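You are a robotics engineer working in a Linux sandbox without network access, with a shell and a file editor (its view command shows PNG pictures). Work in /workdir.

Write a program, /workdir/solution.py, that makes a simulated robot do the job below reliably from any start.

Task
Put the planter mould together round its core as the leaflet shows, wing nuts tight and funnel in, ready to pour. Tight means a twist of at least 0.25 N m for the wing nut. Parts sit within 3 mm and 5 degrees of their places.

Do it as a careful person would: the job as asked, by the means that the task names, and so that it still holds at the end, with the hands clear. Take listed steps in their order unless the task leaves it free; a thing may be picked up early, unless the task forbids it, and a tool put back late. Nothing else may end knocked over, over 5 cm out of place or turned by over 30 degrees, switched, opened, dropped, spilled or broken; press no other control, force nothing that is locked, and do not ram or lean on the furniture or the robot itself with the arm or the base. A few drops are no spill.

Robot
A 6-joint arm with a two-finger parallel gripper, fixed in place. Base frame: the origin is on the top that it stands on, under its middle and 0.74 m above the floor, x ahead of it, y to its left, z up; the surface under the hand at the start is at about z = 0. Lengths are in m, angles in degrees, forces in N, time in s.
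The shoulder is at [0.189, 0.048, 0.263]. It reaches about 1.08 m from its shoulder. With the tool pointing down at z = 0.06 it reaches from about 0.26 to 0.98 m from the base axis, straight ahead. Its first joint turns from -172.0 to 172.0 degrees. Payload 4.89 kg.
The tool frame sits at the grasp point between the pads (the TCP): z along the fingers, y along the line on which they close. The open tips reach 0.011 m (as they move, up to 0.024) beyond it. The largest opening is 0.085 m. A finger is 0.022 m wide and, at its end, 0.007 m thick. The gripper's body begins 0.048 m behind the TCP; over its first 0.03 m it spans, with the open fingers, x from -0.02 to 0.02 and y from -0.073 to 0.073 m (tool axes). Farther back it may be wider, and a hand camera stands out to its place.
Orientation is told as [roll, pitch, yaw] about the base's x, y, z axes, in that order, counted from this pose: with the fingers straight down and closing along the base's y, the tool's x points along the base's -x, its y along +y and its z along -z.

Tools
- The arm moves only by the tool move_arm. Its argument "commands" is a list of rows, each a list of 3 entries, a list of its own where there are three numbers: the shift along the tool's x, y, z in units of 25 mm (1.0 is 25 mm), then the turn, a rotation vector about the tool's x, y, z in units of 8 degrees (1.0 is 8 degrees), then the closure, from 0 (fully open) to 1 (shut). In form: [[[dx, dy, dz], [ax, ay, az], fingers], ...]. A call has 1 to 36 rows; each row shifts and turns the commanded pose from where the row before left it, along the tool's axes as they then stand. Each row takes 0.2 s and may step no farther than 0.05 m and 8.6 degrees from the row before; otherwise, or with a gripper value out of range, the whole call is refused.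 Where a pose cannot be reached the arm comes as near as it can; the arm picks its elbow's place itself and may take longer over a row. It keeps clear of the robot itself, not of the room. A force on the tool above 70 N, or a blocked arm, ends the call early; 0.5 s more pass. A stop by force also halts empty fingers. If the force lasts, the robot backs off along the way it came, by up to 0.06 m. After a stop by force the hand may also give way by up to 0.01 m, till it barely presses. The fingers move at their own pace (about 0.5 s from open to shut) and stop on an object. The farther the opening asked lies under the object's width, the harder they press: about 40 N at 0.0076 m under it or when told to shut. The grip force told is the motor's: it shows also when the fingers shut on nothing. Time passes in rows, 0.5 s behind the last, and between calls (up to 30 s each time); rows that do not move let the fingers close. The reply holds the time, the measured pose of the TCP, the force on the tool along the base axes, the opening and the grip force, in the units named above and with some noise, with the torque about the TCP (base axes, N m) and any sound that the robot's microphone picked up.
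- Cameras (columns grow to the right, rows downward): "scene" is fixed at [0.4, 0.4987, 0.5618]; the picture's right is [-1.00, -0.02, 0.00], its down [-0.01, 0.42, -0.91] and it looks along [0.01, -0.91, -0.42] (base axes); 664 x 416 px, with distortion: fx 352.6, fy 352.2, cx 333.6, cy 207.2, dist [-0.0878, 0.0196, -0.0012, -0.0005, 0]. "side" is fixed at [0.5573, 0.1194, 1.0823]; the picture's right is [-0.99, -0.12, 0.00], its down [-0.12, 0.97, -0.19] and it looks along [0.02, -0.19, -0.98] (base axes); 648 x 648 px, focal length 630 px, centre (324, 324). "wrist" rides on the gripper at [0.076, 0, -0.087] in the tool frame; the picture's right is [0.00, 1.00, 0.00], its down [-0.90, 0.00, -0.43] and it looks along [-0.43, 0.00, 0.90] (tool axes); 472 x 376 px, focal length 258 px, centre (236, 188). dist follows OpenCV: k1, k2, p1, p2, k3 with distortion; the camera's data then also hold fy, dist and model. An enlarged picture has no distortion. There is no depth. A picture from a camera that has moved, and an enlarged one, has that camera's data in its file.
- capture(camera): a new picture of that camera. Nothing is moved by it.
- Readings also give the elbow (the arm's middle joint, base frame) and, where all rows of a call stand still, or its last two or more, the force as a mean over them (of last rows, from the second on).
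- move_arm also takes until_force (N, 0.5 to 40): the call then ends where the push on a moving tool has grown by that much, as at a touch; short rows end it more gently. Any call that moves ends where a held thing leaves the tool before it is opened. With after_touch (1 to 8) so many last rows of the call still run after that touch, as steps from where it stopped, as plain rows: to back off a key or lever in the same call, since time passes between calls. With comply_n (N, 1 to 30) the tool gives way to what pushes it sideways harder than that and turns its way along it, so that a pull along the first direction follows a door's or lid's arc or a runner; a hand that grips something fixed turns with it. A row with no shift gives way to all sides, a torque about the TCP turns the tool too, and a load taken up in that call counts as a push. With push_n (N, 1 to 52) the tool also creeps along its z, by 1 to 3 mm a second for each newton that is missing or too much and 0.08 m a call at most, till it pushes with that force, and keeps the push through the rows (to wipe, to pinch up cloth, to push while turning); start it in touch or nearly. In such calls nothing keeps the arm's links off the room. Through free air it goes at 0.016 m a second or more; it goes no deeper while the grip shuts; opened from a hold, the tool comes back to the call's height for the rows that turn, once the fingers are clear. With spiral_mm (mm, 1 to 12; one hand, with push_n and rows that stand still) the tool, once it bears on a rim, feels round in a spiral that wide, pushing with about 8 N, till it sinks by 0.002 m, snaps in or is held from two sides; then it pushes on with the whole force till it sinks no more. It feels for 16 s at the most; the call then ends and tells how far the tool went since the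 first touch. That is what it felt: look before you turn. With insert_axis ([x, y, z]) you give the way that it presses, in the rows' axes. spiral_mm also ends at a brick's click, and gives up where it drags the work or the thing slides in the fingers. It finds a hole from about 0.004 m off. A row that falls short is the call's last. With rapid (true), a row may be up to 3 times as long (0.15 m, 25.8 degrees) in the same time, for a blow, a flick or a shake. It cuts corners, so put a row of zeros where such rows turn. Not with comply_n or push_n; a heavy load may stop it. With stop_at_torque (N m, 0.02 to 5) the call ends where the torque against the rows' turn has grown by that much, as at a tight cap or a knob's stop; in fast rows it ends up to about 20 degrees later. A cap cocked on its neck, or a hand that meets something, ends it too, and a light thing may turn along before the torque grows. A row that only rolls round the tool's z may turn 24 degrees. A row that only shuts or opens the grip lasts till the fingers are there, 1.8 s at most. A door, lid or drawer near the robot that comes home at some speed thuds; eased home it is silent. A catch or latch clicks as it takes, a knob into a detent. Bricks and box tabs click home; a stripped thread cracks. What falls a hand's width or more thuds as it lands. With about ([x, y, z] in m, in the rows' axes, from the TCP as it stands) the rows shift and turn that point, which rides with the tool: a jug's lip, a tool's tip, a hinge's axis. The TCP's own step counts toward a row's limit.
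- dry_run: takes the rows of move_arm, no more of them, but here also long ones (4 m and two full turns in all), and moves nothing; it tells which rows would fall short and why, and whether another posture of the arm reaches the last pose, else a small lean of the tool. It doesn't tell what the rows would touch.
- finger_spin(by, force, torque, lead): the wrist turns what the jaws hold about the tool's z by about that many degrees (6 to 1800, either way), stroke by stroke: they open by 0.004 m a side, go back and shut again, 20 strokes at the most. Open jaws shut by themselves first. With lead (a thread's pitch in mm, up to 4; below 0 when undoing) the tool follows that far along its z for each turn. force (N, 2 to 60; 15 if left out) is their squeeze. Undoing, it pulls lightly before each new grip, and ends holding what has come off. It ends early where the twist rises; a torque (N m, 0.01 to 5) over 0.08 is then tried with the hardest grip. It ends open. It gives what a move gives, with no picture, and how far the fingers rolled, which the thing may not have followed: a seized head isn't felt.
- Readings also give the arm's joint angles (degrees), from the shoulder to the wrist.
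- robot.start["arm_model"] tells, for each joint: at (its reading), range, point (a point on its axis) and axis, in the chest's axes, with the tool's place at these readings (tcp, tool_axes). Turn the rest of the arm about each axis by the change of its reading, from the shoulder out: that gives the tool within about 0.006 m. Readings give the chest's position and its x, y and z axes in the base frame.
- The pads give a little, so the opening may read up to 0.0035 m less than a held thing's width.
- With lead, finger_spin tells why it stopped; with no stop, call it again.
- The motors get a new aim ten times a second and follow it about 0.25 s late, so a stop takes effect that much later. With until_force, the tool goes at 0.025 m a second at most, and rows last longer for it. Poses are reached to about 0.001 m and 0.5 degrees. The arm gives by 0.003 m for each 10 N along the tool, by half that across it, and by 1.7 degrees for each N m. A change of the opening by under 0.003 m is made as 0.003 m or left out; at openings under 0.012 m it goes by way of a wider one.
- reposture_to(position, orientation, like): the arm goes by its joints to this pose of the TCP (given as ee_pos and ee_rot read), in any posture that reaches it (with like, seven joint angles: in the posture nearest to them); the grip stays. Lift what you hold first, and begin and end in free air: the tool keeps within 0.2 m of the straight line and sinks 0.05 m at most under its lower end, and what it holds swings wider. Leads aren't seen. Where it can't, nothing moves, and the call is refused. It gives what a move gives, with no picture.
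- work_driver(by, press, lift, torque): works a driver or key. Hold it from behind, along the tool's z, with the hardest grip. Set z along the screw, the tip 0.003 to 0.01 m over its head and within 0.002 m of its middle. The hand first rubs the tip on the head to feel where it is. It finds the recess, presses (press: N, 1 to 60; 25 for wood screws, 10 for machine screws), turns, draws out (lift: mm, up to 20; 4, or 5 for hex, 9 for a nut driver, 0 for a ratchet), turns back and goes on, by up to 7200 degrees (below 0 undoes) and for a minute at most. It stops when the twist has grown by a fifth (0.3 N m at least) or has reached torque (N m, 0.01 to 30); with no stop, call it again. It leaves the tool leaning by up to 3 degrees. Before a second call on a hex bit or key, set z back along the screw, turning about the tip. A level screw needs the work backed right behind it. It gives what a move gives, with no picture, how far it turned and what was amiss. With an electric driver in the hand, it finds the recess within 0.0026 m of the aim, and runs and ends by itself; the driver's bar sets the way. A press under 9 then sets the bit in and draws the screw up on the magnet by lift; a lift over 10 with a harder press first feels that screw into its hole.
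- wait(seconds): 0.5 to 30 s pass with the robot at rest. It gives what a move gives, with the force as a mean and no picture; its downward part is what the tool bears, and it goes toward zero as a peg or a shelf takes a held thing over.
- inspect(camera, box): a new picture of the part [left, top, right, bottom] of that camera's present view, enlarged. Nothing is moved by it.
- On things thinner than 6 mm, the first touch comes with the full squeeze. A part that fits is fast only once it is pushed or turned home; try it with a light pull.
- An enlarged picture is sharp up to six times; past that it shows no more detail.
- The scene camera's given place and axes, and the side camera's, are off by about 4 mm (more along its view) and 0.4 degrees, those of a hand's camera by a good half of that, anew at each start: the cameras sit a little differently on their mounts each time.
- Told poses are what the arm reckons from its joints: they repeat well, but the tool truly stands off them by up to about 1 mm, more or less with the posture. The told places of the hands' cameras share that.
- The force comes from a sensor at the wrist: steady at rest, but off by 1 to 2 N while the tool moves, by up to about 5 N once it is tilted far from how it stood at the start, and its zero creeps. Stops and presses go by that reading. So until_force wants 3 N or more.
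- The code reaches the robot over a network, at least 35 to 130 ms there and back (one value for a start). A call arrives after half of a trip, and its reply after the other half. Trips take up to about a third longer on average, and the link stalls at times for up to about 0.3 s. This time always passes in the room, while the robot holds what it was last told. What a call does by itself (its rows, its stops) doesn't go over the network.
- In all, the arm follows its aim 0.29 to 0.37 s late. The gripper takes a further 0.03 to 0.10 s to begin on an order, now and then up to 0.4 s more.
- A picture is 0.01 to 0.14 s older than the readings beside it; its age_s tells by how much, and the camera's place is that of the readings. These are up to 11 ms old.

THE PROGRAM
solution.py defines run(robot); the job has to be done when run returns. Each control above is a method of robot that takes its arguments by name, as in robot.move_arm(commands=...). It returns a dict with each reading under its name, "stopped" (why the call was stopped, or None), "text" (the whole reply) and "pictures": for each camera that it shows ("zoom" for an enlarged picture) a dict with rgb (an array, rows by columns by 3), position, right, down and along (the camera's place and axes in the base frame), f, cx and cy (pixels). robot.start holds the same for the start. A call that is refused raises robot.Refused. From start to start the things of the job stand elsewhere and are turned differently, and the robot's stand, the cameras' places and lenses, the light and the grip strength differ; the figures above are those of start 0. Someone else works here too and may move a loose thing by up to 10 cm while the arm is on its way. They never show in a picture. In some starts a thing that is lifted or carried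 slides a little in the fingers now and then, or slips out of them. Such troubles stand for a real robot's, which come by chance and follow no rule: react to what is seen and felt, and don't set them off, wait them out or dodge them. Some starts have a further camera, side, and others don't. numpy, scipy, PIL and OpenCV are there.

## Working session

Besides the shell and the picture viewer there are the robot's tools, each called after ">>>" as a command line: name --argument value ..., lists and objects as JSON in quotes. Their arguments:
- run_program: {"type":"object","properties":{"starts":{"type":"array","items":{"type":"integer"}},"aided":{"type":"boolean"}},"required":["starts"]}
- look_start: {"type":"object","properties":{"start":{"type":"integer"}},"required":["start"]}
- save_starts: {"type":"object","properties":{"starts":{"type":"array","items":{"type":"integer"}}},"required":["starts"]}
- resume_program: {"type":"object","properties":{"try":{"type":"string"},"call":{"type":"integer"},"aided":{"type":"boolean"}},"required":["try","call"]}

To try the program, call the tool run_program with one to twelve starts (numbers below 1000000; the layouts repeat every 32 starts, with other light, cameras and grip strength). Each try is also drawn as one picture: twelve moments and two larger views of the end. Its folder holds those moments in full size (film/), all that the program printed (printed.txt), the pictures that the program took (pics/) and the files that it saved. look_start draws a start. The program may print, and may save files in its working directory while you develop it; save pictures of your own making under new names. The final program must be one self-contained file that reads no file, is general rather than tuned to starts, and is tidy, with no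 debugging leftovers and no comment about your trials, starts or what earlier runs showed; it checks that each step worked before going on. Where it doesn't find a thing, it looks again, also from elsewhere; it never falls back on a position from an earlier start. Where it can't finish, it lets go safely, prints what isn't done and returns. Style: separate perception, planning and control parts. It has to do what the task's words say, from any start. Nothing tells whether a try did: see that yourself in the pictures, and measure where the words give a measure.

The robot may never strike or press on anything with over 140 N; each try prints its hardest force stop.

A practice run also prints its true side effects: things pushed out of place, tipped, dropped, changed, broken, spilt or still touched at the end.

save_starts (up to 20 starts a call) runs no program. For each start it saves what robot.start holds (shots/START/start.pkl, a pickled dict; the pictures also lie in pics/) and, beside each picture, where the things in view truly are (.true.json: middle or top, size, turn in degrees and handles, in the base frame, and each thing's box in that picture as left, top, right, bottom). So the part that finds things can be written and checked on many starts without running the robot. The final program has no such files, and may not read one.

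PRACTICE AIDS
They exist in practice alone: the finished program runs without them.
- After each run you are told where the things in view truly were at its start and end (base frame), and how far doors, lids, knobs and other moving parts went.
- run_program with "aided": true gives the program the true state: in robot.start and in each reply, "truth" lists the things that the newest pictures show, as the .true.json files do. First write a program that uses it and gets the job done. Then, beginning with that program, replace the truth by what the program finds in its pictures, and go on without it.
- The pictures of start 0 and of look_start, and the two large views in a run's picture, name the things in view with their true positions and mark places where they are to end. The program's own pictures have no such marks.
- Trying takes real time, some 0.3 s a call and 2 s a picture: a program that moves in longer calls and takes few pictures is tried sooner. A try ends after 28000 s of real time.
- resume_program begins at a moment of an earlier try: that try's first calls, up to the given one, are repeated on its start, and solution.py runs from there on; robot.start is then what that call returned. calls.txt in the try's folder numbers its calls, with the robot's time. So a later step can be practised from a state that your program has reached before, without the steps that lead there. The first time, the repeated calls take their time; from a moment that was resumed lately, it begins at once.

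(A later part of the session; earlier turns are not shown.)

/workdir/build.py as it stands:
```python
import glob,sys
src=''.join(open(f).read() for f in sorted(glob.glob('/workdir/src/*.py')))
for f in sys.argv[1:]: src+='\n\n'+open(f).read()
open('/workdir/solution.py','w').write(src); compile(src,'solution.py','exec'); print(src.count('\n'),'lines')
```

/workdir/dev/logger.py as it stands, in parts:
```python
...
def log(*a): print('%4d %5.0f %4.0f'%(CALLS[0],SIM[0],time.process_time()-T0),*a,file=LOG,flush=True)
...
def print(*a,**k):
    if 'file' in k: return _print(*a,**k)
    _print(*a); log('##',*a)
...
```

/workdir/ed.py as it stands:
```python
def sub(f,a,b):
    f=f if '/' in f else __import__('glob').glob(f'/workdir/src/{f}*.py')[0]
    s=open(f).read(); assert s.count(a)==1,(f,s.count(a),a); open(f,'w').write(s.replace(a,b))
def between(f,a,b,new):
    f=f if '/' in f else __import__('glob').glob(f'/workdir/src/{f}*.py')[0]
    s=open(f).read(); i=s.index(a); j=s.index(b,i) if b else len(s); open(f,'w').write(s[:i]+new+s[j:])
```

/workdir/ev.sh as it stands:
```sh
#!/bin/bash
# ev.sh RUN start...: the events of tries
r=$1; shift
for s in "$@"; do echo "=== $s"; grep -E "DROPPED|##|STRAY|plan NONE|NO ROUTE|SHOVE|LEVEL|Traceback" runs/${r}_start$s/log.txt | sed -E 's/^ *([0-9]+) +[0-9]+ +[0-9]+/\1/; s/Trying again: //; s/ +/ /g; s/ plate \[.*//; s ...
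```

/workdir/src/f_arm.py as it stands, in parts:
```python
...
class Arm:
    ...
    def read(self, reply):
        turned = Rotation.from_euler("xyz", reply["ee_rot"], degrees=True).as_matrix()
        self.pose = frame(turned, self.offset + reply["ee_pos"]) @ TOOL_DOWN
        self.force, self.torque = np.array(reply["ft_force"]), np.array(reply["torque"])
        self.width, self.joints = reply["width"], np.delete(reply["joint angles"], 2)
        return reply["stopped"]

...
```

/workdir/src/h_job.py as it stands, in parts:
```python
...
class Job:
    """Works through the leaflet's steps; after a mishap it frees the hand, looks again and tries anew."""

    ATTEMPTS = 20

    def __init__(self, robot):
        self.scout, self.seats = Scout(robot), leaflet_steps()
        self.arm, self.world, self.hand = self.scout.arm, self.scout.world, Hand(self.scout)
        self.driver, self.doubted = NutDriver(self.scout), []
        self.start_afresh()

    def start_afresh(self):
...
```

>>> run_program --starts '[48,38,102,35,40,42,49,50,52,53]' --aided true

```text
start 48: the program ran to its end; ended at 717 s after 330 calls; force stops 0; side effects: none; picture: runs/032_start48/film.png
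truly, at the start (base frame, m): clamping plate middle [0.294, 0.592, 0.067], turned -102.0 degrees; foot piece middle [0.072, 0.358, 0.017], turned -92.0 degrees; core middle [0.304, 0.389, 0.03], turned 80.0 degrees; side piece middle [-0.024, 0.885, 0.033], turned -101.0 degrees; side piece middle [0.042, 0.697, 0.033], turned 18.0 degrees; side piece middle [0.079, 0.79, 0.033], turned -5.0 degrees; side piece middle [0.066, 0.888, 0.033], turned -143.0 degrees; collar middle [-0.02, 0.224, 0.017], turned 13.0 degrees; clamp bar middle [0.095, 0.543, 0.007], turned -108.0 degrees; sprue funnel middle [0.193, 0.36, 0.024], turned 50.0 degrees; wing nut middle [0.218, 0.938, 0.008], turned 57.0 degrees; wing nut middle [0.407, 0.869, 0.008], turned 47.0 degrees; leaflet middle [-0.133, 0.525, 0.133], turned 88.0 degrees; funnel rest middle [0.09, 0.215, 0.012], turned 90.0 degrees
truly, at the end (base frame, m): clamping plate middle [0.294, 0.592, 0.067], turned -102.0 degrees; foot piece middle [0.294, 0.592, 0.034], turned -13.0 degrees; core middle [0.304, 0.389, 0.03], turned 80.0 degrees; side piece middle [-0.024, 0.885, 0.033], turned -101.0 degrees; side piece middle [0.042, 0.697, 0.033], turned 18.0 degrees; side piece middle [0.079, 0.79, 0.033], turned -5.0 degrees; side piece middle [0.066, 0.888, 0.033], turned -143.0 degrees; collar middle [-0.02, 0.224, 0.017], turned 13.0 degrees; clamp bar middle [0.093, 0.543, 0.007], turned -107.0 degrees; sprue funnel middle [0.193, 0.36, 0.024], turned 50.0 degrees; wing nut middle [0.218, 0.938, 0.008], turned 57.0 degrees; wing nut middle [0.407, 0.869, 0.008], turned 47.0 degrees
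The mould is assembled, the wing nuts are tight and the funnel is in.

start 38: the program ran to its end; ended at 561 s after 275 calls; force stops 0; side effects: none; picture: runs/032_start38/film.png
truly, at the start (base frame, m): clamping plate middle [0.203, -0.567, 0.066], turned -91.0 degrees; foot piece middle [0.159, -0.286, 0.017], turned -51.0 degrees; core middle [0.373, -0.281, 0.03], turned 175.0 degrees; side piece middle [0.509, -0.731, 0.033], turned 19.0 degrees; side piece middle [-0.014, -0.814, 0.033], turned -6.0 degrees; side piece middle [0.224, -0.789, 0.033], turned -108.0 degrees; side piece middle [0.131, -0.84, 0.033], turned -50.0 degrees; collar middle [0.359, -0.375, 0.017], turned 98.0 degrees; clamp bar middle [0.379, -0.821, 0.007], turned -104.0 degrees; sprue funnel middle [0.314, -0.127, 0.017], turned 128.0 degrees; wing nut middle [0.129, -0.765, 0.008], turned 113.0 degrees; wing nut middle [0.048, -0.642, 0.008], turned -164.0 degrees
truly, at the end (base frame, m): clamping plate middle [0.203, -0.567, 0.066], turned -91.0 degrees; foot piece middle [0.202, -0.567, 0.034], turned -1.0 degrees; core middle [0.373, -0.281, 0.03], turned 175.0 degrees; side piece middle [0.509, -0.731, 0.033], turned 19.0 degrees; side piece middle [-0.014, -0.814, 0.033], turned -6.0 degrees; side piece middle [0.224, -0.789, 0.033], turned -108.0 degrees; side piece middle [0.131, -0.84, 0.033], turned -50.0 degrees; collar middle [0.364, -0.37, 0.017], turned 98.0 degrees; clamp bar middle [0.379, -0.821, 0.007], turned -104.0 degrees; sprue funnel middle [0.314, -0.127, 0.017], turned 128.0 degrees; wing nut middle [0.129, -0.765, 0.008], turned 113.0 degrees; wing nut middle [0.048, -0.642, 0.008], turned -164.0 degrees
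The mould is assembled, the wing nuts are tight and the funnel is in.

start 102: the program ran to its end; ended at 276 s after 154 calls; force stops 0; side effects: none; picture: runs/032_start102/film.png
truly, at the start (base frame, m): clamping plate middle [0.203, -0.567, 0.066], turned -91.0 degrees; foot piece middle [0.159, -0.286, 0.017], turned -51.0 degrees; core middle [0.373, -0.281, 0.03], turned 175.0 degrees; side piece middle [0.509, -0.731, 0.033], turned 19.0 degrees; side piece middle [-0.014, -0.814, 0.033], turned -6.0 degrees; side piece middle [0.224, -0.789, 0.033], turned -108.0 degrees; side piece middle [0.131, -0.84, 0.033], turned -50.0 degrees; collar middle [0.359, -0.375, 0.017], turned 98.0 degrees; clamp bar middle [0.379, -0.821, 0.007], turned -104.0 degrees; sprue funnel middle [0.314, -0.127, 0.017], turned 128.0 degrees; wing nut middle [0.129, -0.765, 0.008], turned 113.0 degrees; wing nut middle [0.048, -0.642, 0.008], turned -164.0 degrees
truly, at the end (base frame, m): clamping plate middle [0.203, -0.567, 0.066], turned -91.0 degrees; foot piece middle [0.203, -0.567, 0.034], turned 89.0 degrees; core middle [0.255, -0.302, 0.03], turned 160.0 degrees; side piece middle [0.509, -0.731, 0.033], turned 19.0 degrees; side piece middle [-0.014, -0.814, 0.033], turned -6.0 degrees; side piece middle [0.224, -0.789, 0.033], turned -108.0 degrees; side piece middle [0.131, -0.84, 0.033], turned -50.0 degrees; collar middle [0.359, -0.375, 0.017], turned 98.0 degrees; clamp bar middle [0.379, -0.821, 0.007], turned -104.0 degrees; sprue funnel middle [0.314, -0.127, 0.017], turned 128.0 degrees; wing nut middle [0.129, -0.765, 0.008], turned 113.0 degrees; wing nut middle [0.048, -0.642, 0.008], turned -164.0 degrees
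The mould is assembled, the wing nuts are tight and the funnel is in.

start 35: the program ran to its end; ended at 317 s after 167 calls; force stops 0; side effects: none; picture: runs/032_start35/film.png
truly, at the start (base frame, m): clamping plate middle [0.452, -0.27, 0.066], turned 56.0 degrees; foot piece middle [0.324, -0.145, 0.017], turned -53.0 degrees; core middle [0.315, 0.143, 0.03], turned 139.0 degrees; side piece middle [0.753, -0.328, 0.033], turned -15.0 degrees; side piece middle [0.629, -0.537, 0.033], turned 81.0 degrees; side piece middle [0.67, -0.385, 0.033], turned 36.0 degrees; side piece middle [0.922, -0.341, 0.033], turned 163.0 degrees; collar middle [0.408, -0.042, 0.017], turned -118.0 degrees; clamp bar middle [0.612, -0.16, 0.007], turned -28.0 degrees; sprue funnel middle [0.465, 0.128, 0.024], turned 174.0 degrees; wing nut middle [0.649, -0.62, 0.008], turned 85.0 degrees; wing nut middle [0.845, -0.439, 0.008], turned 87.0 degrees
truly, at the end (base frame, m): clamping plate middle [0.452, -0.27, 0.066], turned 56.0 degrees; foot piece middle [0.452, -0.27, 0.034], turned 55.0 degrees; core middle [0.315, 0.143, 0.03], turned 139.0 degrees; side piece middle [0.753, -0.328, 0.033], turned -15.0 degrees; side piece middle [0.629, -0.537, 0.033], turned 81.0 degrees; side piece middle [0.675, -0.391, 0.033], turned 53.0 degrees; side piece middle [0.922, -0.341, 0.033], turned 163.0 degrees; collar middle [0.408, -0.042, 0.017], turned -118.0 degrees; clamp bar middle [0.612, -0.16, 0.007], turned -28.0 degrees; sprue funnel middle [0.465, 0.128, 0.024], turned 174.0 degrees; wing nut middle [0.649, -0.62, 0.008], turned 85.0 degrees; wing nut middle [0.845, -0.439, 0.008], turned 87.0 degrees
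The mould is assembled, the wing nuts are tight and the funnel is in.

start 40: the program ran to its end; ended at 258 s after 129 calls; force stops 0; side effects: none; picture: runs/032_start40/film.png
truly, at the start (base frame, m): clamping plate middle [0.54, -0.313, 0.066], turned 37.0 degrees; foot piece middle [0.297, -0.232, 0.017], turned 62.0 degrees; core middle [0.407, 0.142, 0.03], turned 162.0 degrees; side piece middle [0.669, -0.46, 0.033], turned -123.0 degrees; side piece middle [0.918, -0.416, 0.033], turned 145.0 degrees; side piece middle [0.765, -0.362, 0.033], turned 51.0 degrees; side piece middle [0.57, -0.597, 0.033], turned 81.0 degrees; collar middle [0.452, -0.143, 0.017], turned -30.0 degrees; clamp bar middle [0.699, -0.22, 0.007], turned -46.0 degrees; sprue funnel middle [0.482, -0.013, 0.024], turned 139.0 degrees; wing nut middle [0.708, -0.552, 0.008], turned -89.0 degrees; wing nut middle [0.684, -0.334, 0.008], turned -138.0 degrees; funnel rest middle [0.371, 0.067, 0.012], turned -45.0 degrees; leaflet middle [0.809, -0.05, 0.133], turned -45.0 degrees
truly, at the end (base frame, m): clamping plate middle [0.54, -0.313, 0.066], turned 37.0 degrees; foot piece middle [0.54, -0.312, 0.034], turned -143.0 degrees; core middle [0.407, 0.142, 0.03], turned 162.0 degrees; side piece middle [0.669, -0.46, 0.033], turned -123.0 degrees; side piece middle [0.918, -0.416, 0.033], turned 145.0 degrees; side piece middle [0.765, -0.362, 0.033], turned 51.0 degrees; side piece middle [0.57, -0.597, 0.033], turned 81.0 degrees; collar middle [0.452, -0.143, 0.017], turned -30.0 degrees; clamp bar middle [0.699, -0.22, 0.007], turned -46.0 degrees; sprue funnel middle [0.482, -0.013, 0.024], turned 139.0 degrees; wing nut middle [0.708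, -0.552, 0.008], turned -89.0 degrees; wing nut middle [0.686, -0.333, 0.008], turned -136.0 degrees
The mould is assembled, the wing nuts are tight and the funnel is in.

start 42: the program ran to its end; ended at 1140 s after 538 calls; force stops 0; side effects: none; picture: runs/032_start42/film.png
truly, at the start (base frame, m): clamping plate middle [0.356, -0.338, 0.066], turned -132.0 degrees; foot piece middle [0.245, -0.202, 0.017], turned -49.0 degrees; core middle [0.184, -0.093, 0.03], turned 105.0 degrees; side piece middle [0.744, -0.576, 0.033], turned -90.0 degrees; side piece middle [0.429, -0.472, 0.033], turned 122.0 degrees; side piece middle [0.524, -0.42, 0.033], turned 45.0 degrees; side piece middle [0.692, -0.502, 0.033], turned 86.0 degrees; collar middle [0.394, -0.053, 0.017], turned -33.0 degrees; clamp bar middle [0.563, -0.197, 0.007], turned -60.0 degrees; sprue funnel middle [0.388, 0.103, 0.024], turned -83.0 degrees; wing nut middle [0.859, -0.378, 0.008], turned 151.0 degrees; wing nut middle [0.652, -0.4, 0.008], turned -86.0 degrees
truly, at the end (base frame, m): clamping plate middle [0.356, -0.338, 0.066], turned -132.0 degrees; foot piece middle [0.293, -0.623, 0.017], turned 62.0 degrees; core middle [0.184, -0.093, 0.03], turned 105.0 degrees; side piece middle [0.744, -0.576, 0.033], turned -90.0 degrees; side piece middle [0.429, -0.472, 0.033], turned 122.0 degrees; side piece middle [0.521, -0.423, 0.033], turned 35.0 degrees; side piece middle [0.692, -0.502, 0.033], turned 86.0 degrees; collar middle [0.394, -0.053, 0.017], turned -33.0 degrees; clamp bar middle [0.563, -0.197, 0.007], turned -60.0 degrees; sprue funnel middle [0.388, 0.103, 0.024], turned -83.0 degrees; wing nut middle [0.859, -0.378,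 0.008], turned 151.0 degrees; wing nut middle [0.678, -0.391, 0.008], turned -179.0 degrees
Stopped: too many attempts failed. Not in place: foot piece.

start 49: the program ran to its end; ended at 261 s after 141 calls; force stops 0; side effects: none; picture: runs/032_start49/film.png
truly, at the start (base frame, m): clamping plate middle [0.554, -0.235, 0.066], turned -173.0 degrees; foot piece middle [0.783, -0.082, 0.017], turned -177.0 degrees; core middle [0.74, -0.219, 0.03], turned 50.0 degrees; side piece middle [0.287, -0.253, 0.033], turned 143.0 degrees; side piece middle [0.351, -0.365, 0.033], turned -50.0 degrees; side piece middle [0.19, -0.197, 0.033], turned -160.0 degrees; side piece middle [0.161, -0.385, 0.033], turned -78.0 degrees; collar middle [0.775, -0.323, 0.017], turned -161.0 degrees; clamp bar middle [0.544, -0.367, 0.007], turned -7.0 degrees; sprue funnel middle [0.838, -0.198, 0.024], turned -44.0 degrees; wing nut middle [0.513, -0.089, 0.008], turned 163.0 degrees; wing nut middle [0.379, -0.027, 0.008], turned -74.0 degrees
truly, at the end (base frame, m): clamping plate middle [0.554, -0.235, 0.066], turned -173.0 degrees; foot piece middle [0.555, -0.234, 0.034], turned -83.0 degrees; core middle [0.74, -0.219, 0.03], turned 50.0 degrees; side piece middle [0.287, -0.253, 0.033], turned 143.0 degrees; side piece middle [0.351, -0.365, 0.033], turned -50.0 degrees; side piece middle [0.19, -0.197, 0.033], turned -160.0 degrees; side piece middle [0.161, -0.385, 0.033], turned -78.0 degrees; collar middle [0.775, -0.323, 0.017], turned -161.0 degrees; clamp bar middle [0.544, -0.367, 0.007], turned -7.0 degrees; sprue funnel middle [0.838, -0.198, 0.024], turned -44.0 degrees; wing nut middle [0.513, -0.089, 0.008], turned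 165.0 degrees; wing nut middle [0.379, -0.027, 0.008], turned -74.0 degrees; leaflet middle [0.488, -0.523, 0.133], turned -179.0 degrees
The mould is assembled, the wing nuts are tight and the funnel is in.

start 50: the program ran to its end; ended at 239 s after 130 calls; force stops 0; side effects: none; picture: runs/032_start50/film.png
truly, at the start (base frame, m): clamping plate middle [0.191, -0.434, 0.066], turned 133.0 degrees; foot piece middle [0.186, -0.194, 0.017], turned -84.0 degrees; core middle [0.339, -0.017, 0.03], turned -37.0 degrees; side piece middle [0.496, -0.735, 0.033], turned -91.0 degrees; side piece middle [0.273, -0.684, 0.033], turned -73.0 degrees; side piece middle [0.335, -0.767, 0.033], turned -63.0 degrees; side piece middle [0.193, -0.621, 0.033], turned 151.0 degrees; collar middle [0.388, -0.215, 0.017], turned -96.0 degrees; clamp bar middle [0.357, -0.485, 0.007], turned 88.0 degrees; sprue funnel middle [0.471, -0.064, 0.024], turned 145.0 degrees; wing nut middle [0.178, -0.685, 0.008], turned 19.0 degrees; wing nut middle [0.419, -0.609, 0.008], turned -86.0 degrees; leaflet middle [0.578, -0.428, 0.133], turned -90.0 degrees; funnel rest middle [0.36, -0.115, 0.012], turned -90.0 degrees
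truly, at the end (base frame, m): clamping plate middle [0.191, -0.434, 0.066], turned 133.0 degrees; foot piece middle [0.19, -0.434, 0.034], turned 133.0 degrees; core middle [0.339, -0.017, 0.03], turned -37.0 degrees; side piece middle [0.496, -0.735, 0.033], turned -91.0 degrees; side piece middle [0.273, -0.684, 0.033], turned -73.0 degrees; side piece middle [0.335, -0.767, 0.033], turned -63.0 degrees; side piece middle [0.193, -0.621, 0.033], turned 151.0 degrees; collar middle [0.388, -0.215, 0.017], turned -96.0 degrees; clamp bar middle [0.357, -0.485, 0.007], turned 88.0 degrees; sprue funnel middle [0.471, -0.064, 0.024], turned 145.0 degrees; wing nut middle [0.181, -0.673, 0.008], turned 25.0 degrees; wing nut middle [0.419, -0.609, 0.008], turned -86.0 degrees
The mould is assembled, the wing nuts are tight and the funnel is in.

start 52: the program ran to its end; ended at 252 s after 132 calls; force stops 0; side effects: none; picture: runs/032_start52/film.png
truly, at the start (base frame, m): clamping plate middle [0.555, -0.286, 0.066], turned 69.0 degrees; foot piece middle [0.351, -0.025, 0.017], turned -42.0 degrees; core middle [0.285, 0.118, 0.03], turned 143.0 degrees; side piece middle [0.77, -0.208, 0.033], turned 94.0 degrees; side piece middle [0.752, -0.33, 0.033], turned 6.0 degrees; side piece middle [0.831, -0.269, 0.033], turned 79.0 degrees; side piece middle [0.764, -0.504, 0.033], turned 84.0 degrees; collar middle [0.493, 0.045, 0.017], turned -30.0 degrees; clamp bar middle [0.632, -0.085, 0.007], turned -48.0 degrees; sprue funnel middle [0.374, -0.179, 0.024], turned 12.0 degrees; wing nut middle [0.719, -0.427, 0.008], turned -179.0 degrees; wing nut middle [0.824, -0.431, 0.008], turned 140.0 degrees; funnel rest middle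 [0.371, 0.138, 0.012], turned -45.0 degrees; leaflet middle [0.787, 0.01, 0.133], turned -48.0 degrees
truly, at the end (base frame, m): clamping plate middle [0.555, -0.286, 0.066], turned 69.0 degrees; foot piece middle [0.555, -0.286, 0.034], turned 159.0 degrees; core middle [0.285, 0.118, 0.03], turned 143.0 degrees; side piece middle [0.77, -0.208, 0.033], turned 94.0 degrees; side piece middle [0.752, -0.33, 0.033], turned 6.0 degrees; side piece middle [0.831, -0.269, 0.033], turned 79.0 degrees; side piece middle [0.764, -0.504, 0.033], turned 84.0 degrees; collar middle [0.493, 0.045, 0.017], turned -30.0 degrees; clamp bar middle [0.632, -0.085, 0.007], turned -48.0 degrees; sprue funnel middle [0.356, -0.189, 0.017], turned 10.0 degrees; wing nut middle [0.719, -0.427, 0.008], turned -179.0 degrees; wing nut middle [0.824, -0.431, 0.008], turned 140.0 degrees
The mould is assembled, the wing nuts are tight and the funnel is in.

start 53: the program ran to its end; ended at 426 s after 250 calls; force stops 0; side effects: none; picture: runs/032_start53/film.png
truly, at the start (base frame, m): clamping plate middle [0.521, -0.176, 0.066], turned -47.0 degrees; foot piece middle [0.333, -0.019, 0.017], turned -59.0 degrees; core middle [0.299, -0.251, 0.03], turned 38.0 degrees; side piece middle [0.479, -0.34, 0.033], turned 147.0 degrees; side piece middle [0.721, -0.474, 0.033], turned 150.0 degrees; side piece middle [0.862, -0.197, 0.033], turned -158.0 degrees; side piece middle [0.772, -0.353, 0.033], turned -135.0 degrees; collar middle [0.463, 0.052, 0.017], turned 73.0 degrees; clamp bar middle [0.691, -0.113, 0.007], turned -30.0 degrees; sprue funnel middle [0.337, 0.264, 0.024], turned 118.0 degrees; wing nut middle [0.774, -0.243, 0.008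], turned 4.0 degrees; wing nut middle [0.643, -0.288, 0.008], turned -30.0 degrees
truly, at the end (base frame, m): clamping plate middle [0.521, -0.176, 0.066], turned -47.0 degrees; foot piece middle [0.52, -0.177, 0.034], turned -46.0 degrees; core middle [0.299, -0.251, 0.03], turned 38.0 degrees; side piece middle [0.479, -0.34, 0.033], turned 147.0 degrees; side piece middle [0.721, -0.474, 0.033], turned 150.0 degrees; side piece middle [0.862, -0.197, 0.033], turned -158.0 degrees; side piece middle [0.772, -0.353, 0.033], turned -135.0 degrees; collar middle [0.463, 0.052, 0.017], turned 73.0 degrees; clamp bar middle [0.691, -0.113, 0.007], turned -30.0 degrees; sprue funnel middle [0.337, 0.264, 0.024], turned 118.0 degrees; wing nut middle [0.774, -0.243, 0.008], turned 4.0 degrees; wing nut middle [0.643, -0.288, 0.008], turned -30.0 degrees
The mould is assembled, the wing nuts are tight and the funnel is in.
```

```bash
cd /workdir; grep -h "DROPPED" runs/032_start*/log.txt | sed -E 's/.*\[\(\((.*)\)\].*/\1/' | awk -F', ' '{print $4}' | tr '\n' ' '; echo; for s in 48 38 102 35 40 42 49 50 52 53; do echo -n "$s:$(grep -c SHOVE runs/032_start$s/log.txt)/$(grep -c 'width 9' runs/032_start$s/log.txt) "; done; echo; grep -E "DROPPED|##|STRAY|plan |SHOVE" runs/032_start42/log.txt | sed -E 's/^ *([0-9]+) +[0-9]+ +[0-9]+/\1/; s/Trying again: //; s/ +/ /g; s/ plate \[.*//; s/ middle.*//' | grep -v "STRAY" | cut -c1-110 | head -60; N=12 bash ev.sh 032 53 102
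```

```text
156 0 91 156 17 0 12 156 7 156 0 156 0 0 16 0 88 156 
48:9/1 38:6/1 102:0/1 35:0/2 40:0/0 42:22/1 49:0/1 50:0/0 52:0/0 53:1/2 
64 plan width 50 slant 5 tilt 5>5 final effort 22
75 DROPPED foot piece [((440, -223, 17), 156)]
75 ## the foot piece slipped out of the fingers.
90 plan NONE 22
90 SHOVE foot@441,-222,15 y54 r0 [ 56. -56. 0.]
108 plan NONE 26
108 SHOVE foot@472,-257,16 y-134 r0 [-39. 68. 0.]
129 plan NONE 26
129 SHOVE foot@439,-194,16 y128 r0 [ 56. -56. 0.]
148 plan NONE 11
148 SHOVE foot@465,-245,16 y11 r0 [ 56. -56. 0.]
169 plan NONE 0
169 SHOVE foot@500,-287,16 y-153 r0 [ 39. -68. 0.]
190 plan NONE 22
190 SHOVE foot@518,-340,16 y176 r0 [34. 20. 0.]
208 plan NONE 21
208 SHOVE foot@540,-331,16 y-91 r0 [ 42. -25. 0.]
229 plan NONE 23
229 SHOVE foot@547,-347,16 y-3 r0 [28. -8. 0.]
248 plan NONE 26
248 SHOVE foot@567,-354,16 y84 r0 [-38. 10. 0.]
268 plan NONE 25
268 SHOVE foot@565,-352,16 y174 r0 [-38. 10. 0.]
289 plan NONE 21
289 SHOVE foot@536,-347,15 y86 r0 [16. 10. 0.]
310 plan NONE 24
310 SHOVE foot@543,-348,16 y82 r0 [59. 0. 0.]
328 plan NONE 23
328 SHOVE foot@595,-349,16 y170 r0 [-38. -10. 0.]
348 plan NONE 23
348 SHOVE foot@572,-348,16 y73 r0 [-49. 0. 0.]
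369 plan NONE 26
369 SHOVE foot@534,-350,16 y78 r0 [25. 15. 0.]
388 plan NONE 26
388 SHOVE foot@545,-350,16 y-109 r0 [ 47. -13. 0.]
406 plan NONE 23
406 SHOVE foot@586,-367,16 y-116 r0 [-51. 30. 0.]
426 plan NONE 26
426 SHOVE foot@559,-337,16 y-54 r0 [ 28. -28. 0.]
446 plan NONE 25
446 SHOVE foot@581,-361,16 y-53 r0 [ 14. -25. 0.]
464 plan NONE 27
464 SHOVE foot@582,-380,16 y34 r0 [79. 0. 0.]
485 plan NONE 13
485 SHOVE foot@622,-384,16 y-62 r0 [67. 18. 0.]
503 plan NONE 1
503 SHOVE foot@649,-383,15 y-75 r0 [47. 13. 0.]
521 plan width 9 slant 90 tilt 68>62 stage foot@308,-625,42 y150 r0 effort 34
536 ## Stopped: too many attempts failed. Not in place: foot piece.
=== 53
77 DROPPED foot piece [((561, -211, 71), 88)]
87 ## the foot piece does not sit in its place.
99 STRAY o035 4 0.86 foot@560,-211,71 y133 r0 tilt 88
131 DROPPED foot piece [((579, -341, 17), 156)]
144 STRAY o046 4 0.81 foot@576,-343,15 y-40 r0 tilt 156
146 plan NONE 14
146 SHOVE foot@576,-343,15 y-40 r0 [ 20. -76. 0.]
165 STRAY o052 4 0.95 foot@562,-367,16 y118 r0 tilt 155
194 ## REAL SLIP
210 ## REAL SLIP
219 ## the foot piece does not sit in its place.
230 STRAY o073 4 0.86 foot@493,-195,36 y-54 r0 tilt 1
=== 102
71 DROPPED foot piece [((29, -553, 17), 156)]
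84 STRAY o027 4 0.96 foot@28,-553,15 y105 r0 tilt 156
122 DROPPED foot piece [((370, -263, 17), 0)]
```

```bash
cd /workdir && python3 - <<'E'
from ed import *
sub('h_','ATTEMPTS = 20','ATTEMPTS = 30')
E
python3 build.py dev/logger.py; cp -r src snap/src_033; cat > verdict.py <<'E'
import sys,glob,re
for d in sorted(glob.glob(f'runs/{sys.argv[1]}_start*')):
    L=open(d+'/log.txt').read()
    ev=[re.sub(r'stopped on the way: +(stopped in row )?\d+: the held thing left.*','SLIP',re.sub(r'^.*## (Trying again: )?','',l))[:48] for l in L.split('\n') if '##' in l and 'is assembled' not in l]
    print(d.split('start')[1],'OK' if 'is assembled' in L else 'FAIL',re.findall(r'TIGHT True (\S+)',L),'shove',L.count('SHOVE'),'|',' ; '.join(ev[:9]))
E
python3 verdict.py 028
```

```text
2536 lines
1036 OK ['0.52', '0.50'] shove 0 | 
1057 OK ['0.54', '0.49'] shove 0 | the collar is not where it was seen.
1058 OK ['0.56', '0.61'] shove 0 | the wing nut slipped out of the fingers. ; the wing nut lies otherwise than planned for.
1060 OK ['0.65', '0.53'] shove 0 | 
1061 OK ['0.63', '0.58'] shove 0 | 
1063 OK ['0.57', '0.47'] shove 0 | the wing nut slipped out of the fingers. ; the wing nut lies otherwise than planned for. ; the wing nut slipped out of the fingers.
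1072 FAIL [] shove 0 | the hand met something on its way to the foot pi ; SLIP ; there is no way to take the foot piece. ; there is no way to take the foot piece. ; there is no way to take the foot piece. ; there is no way to take the foot piece. ; there is no way to take the foot piece. ; there is no way to take the foot piece. ; there is no way to take the foot piece.
1074 OK ['0.55', '0.58'] shove 0 | 
1078 OK ['0.62', '0.56'] shove 0 | 
1082 OK ['0.64', '0.58'] shove 0 | the foot piece is not where it was seen. ; the wing nut slipped out of the fingers.
1085 OK ['0.58', '0.66'] shove 0 | the foot piece lies otherwise than planned for. ; SLIP ; the wing nut lies otherwise than planned for.
1086 OK ['0.63', '0.53'] shove 3 | 
```

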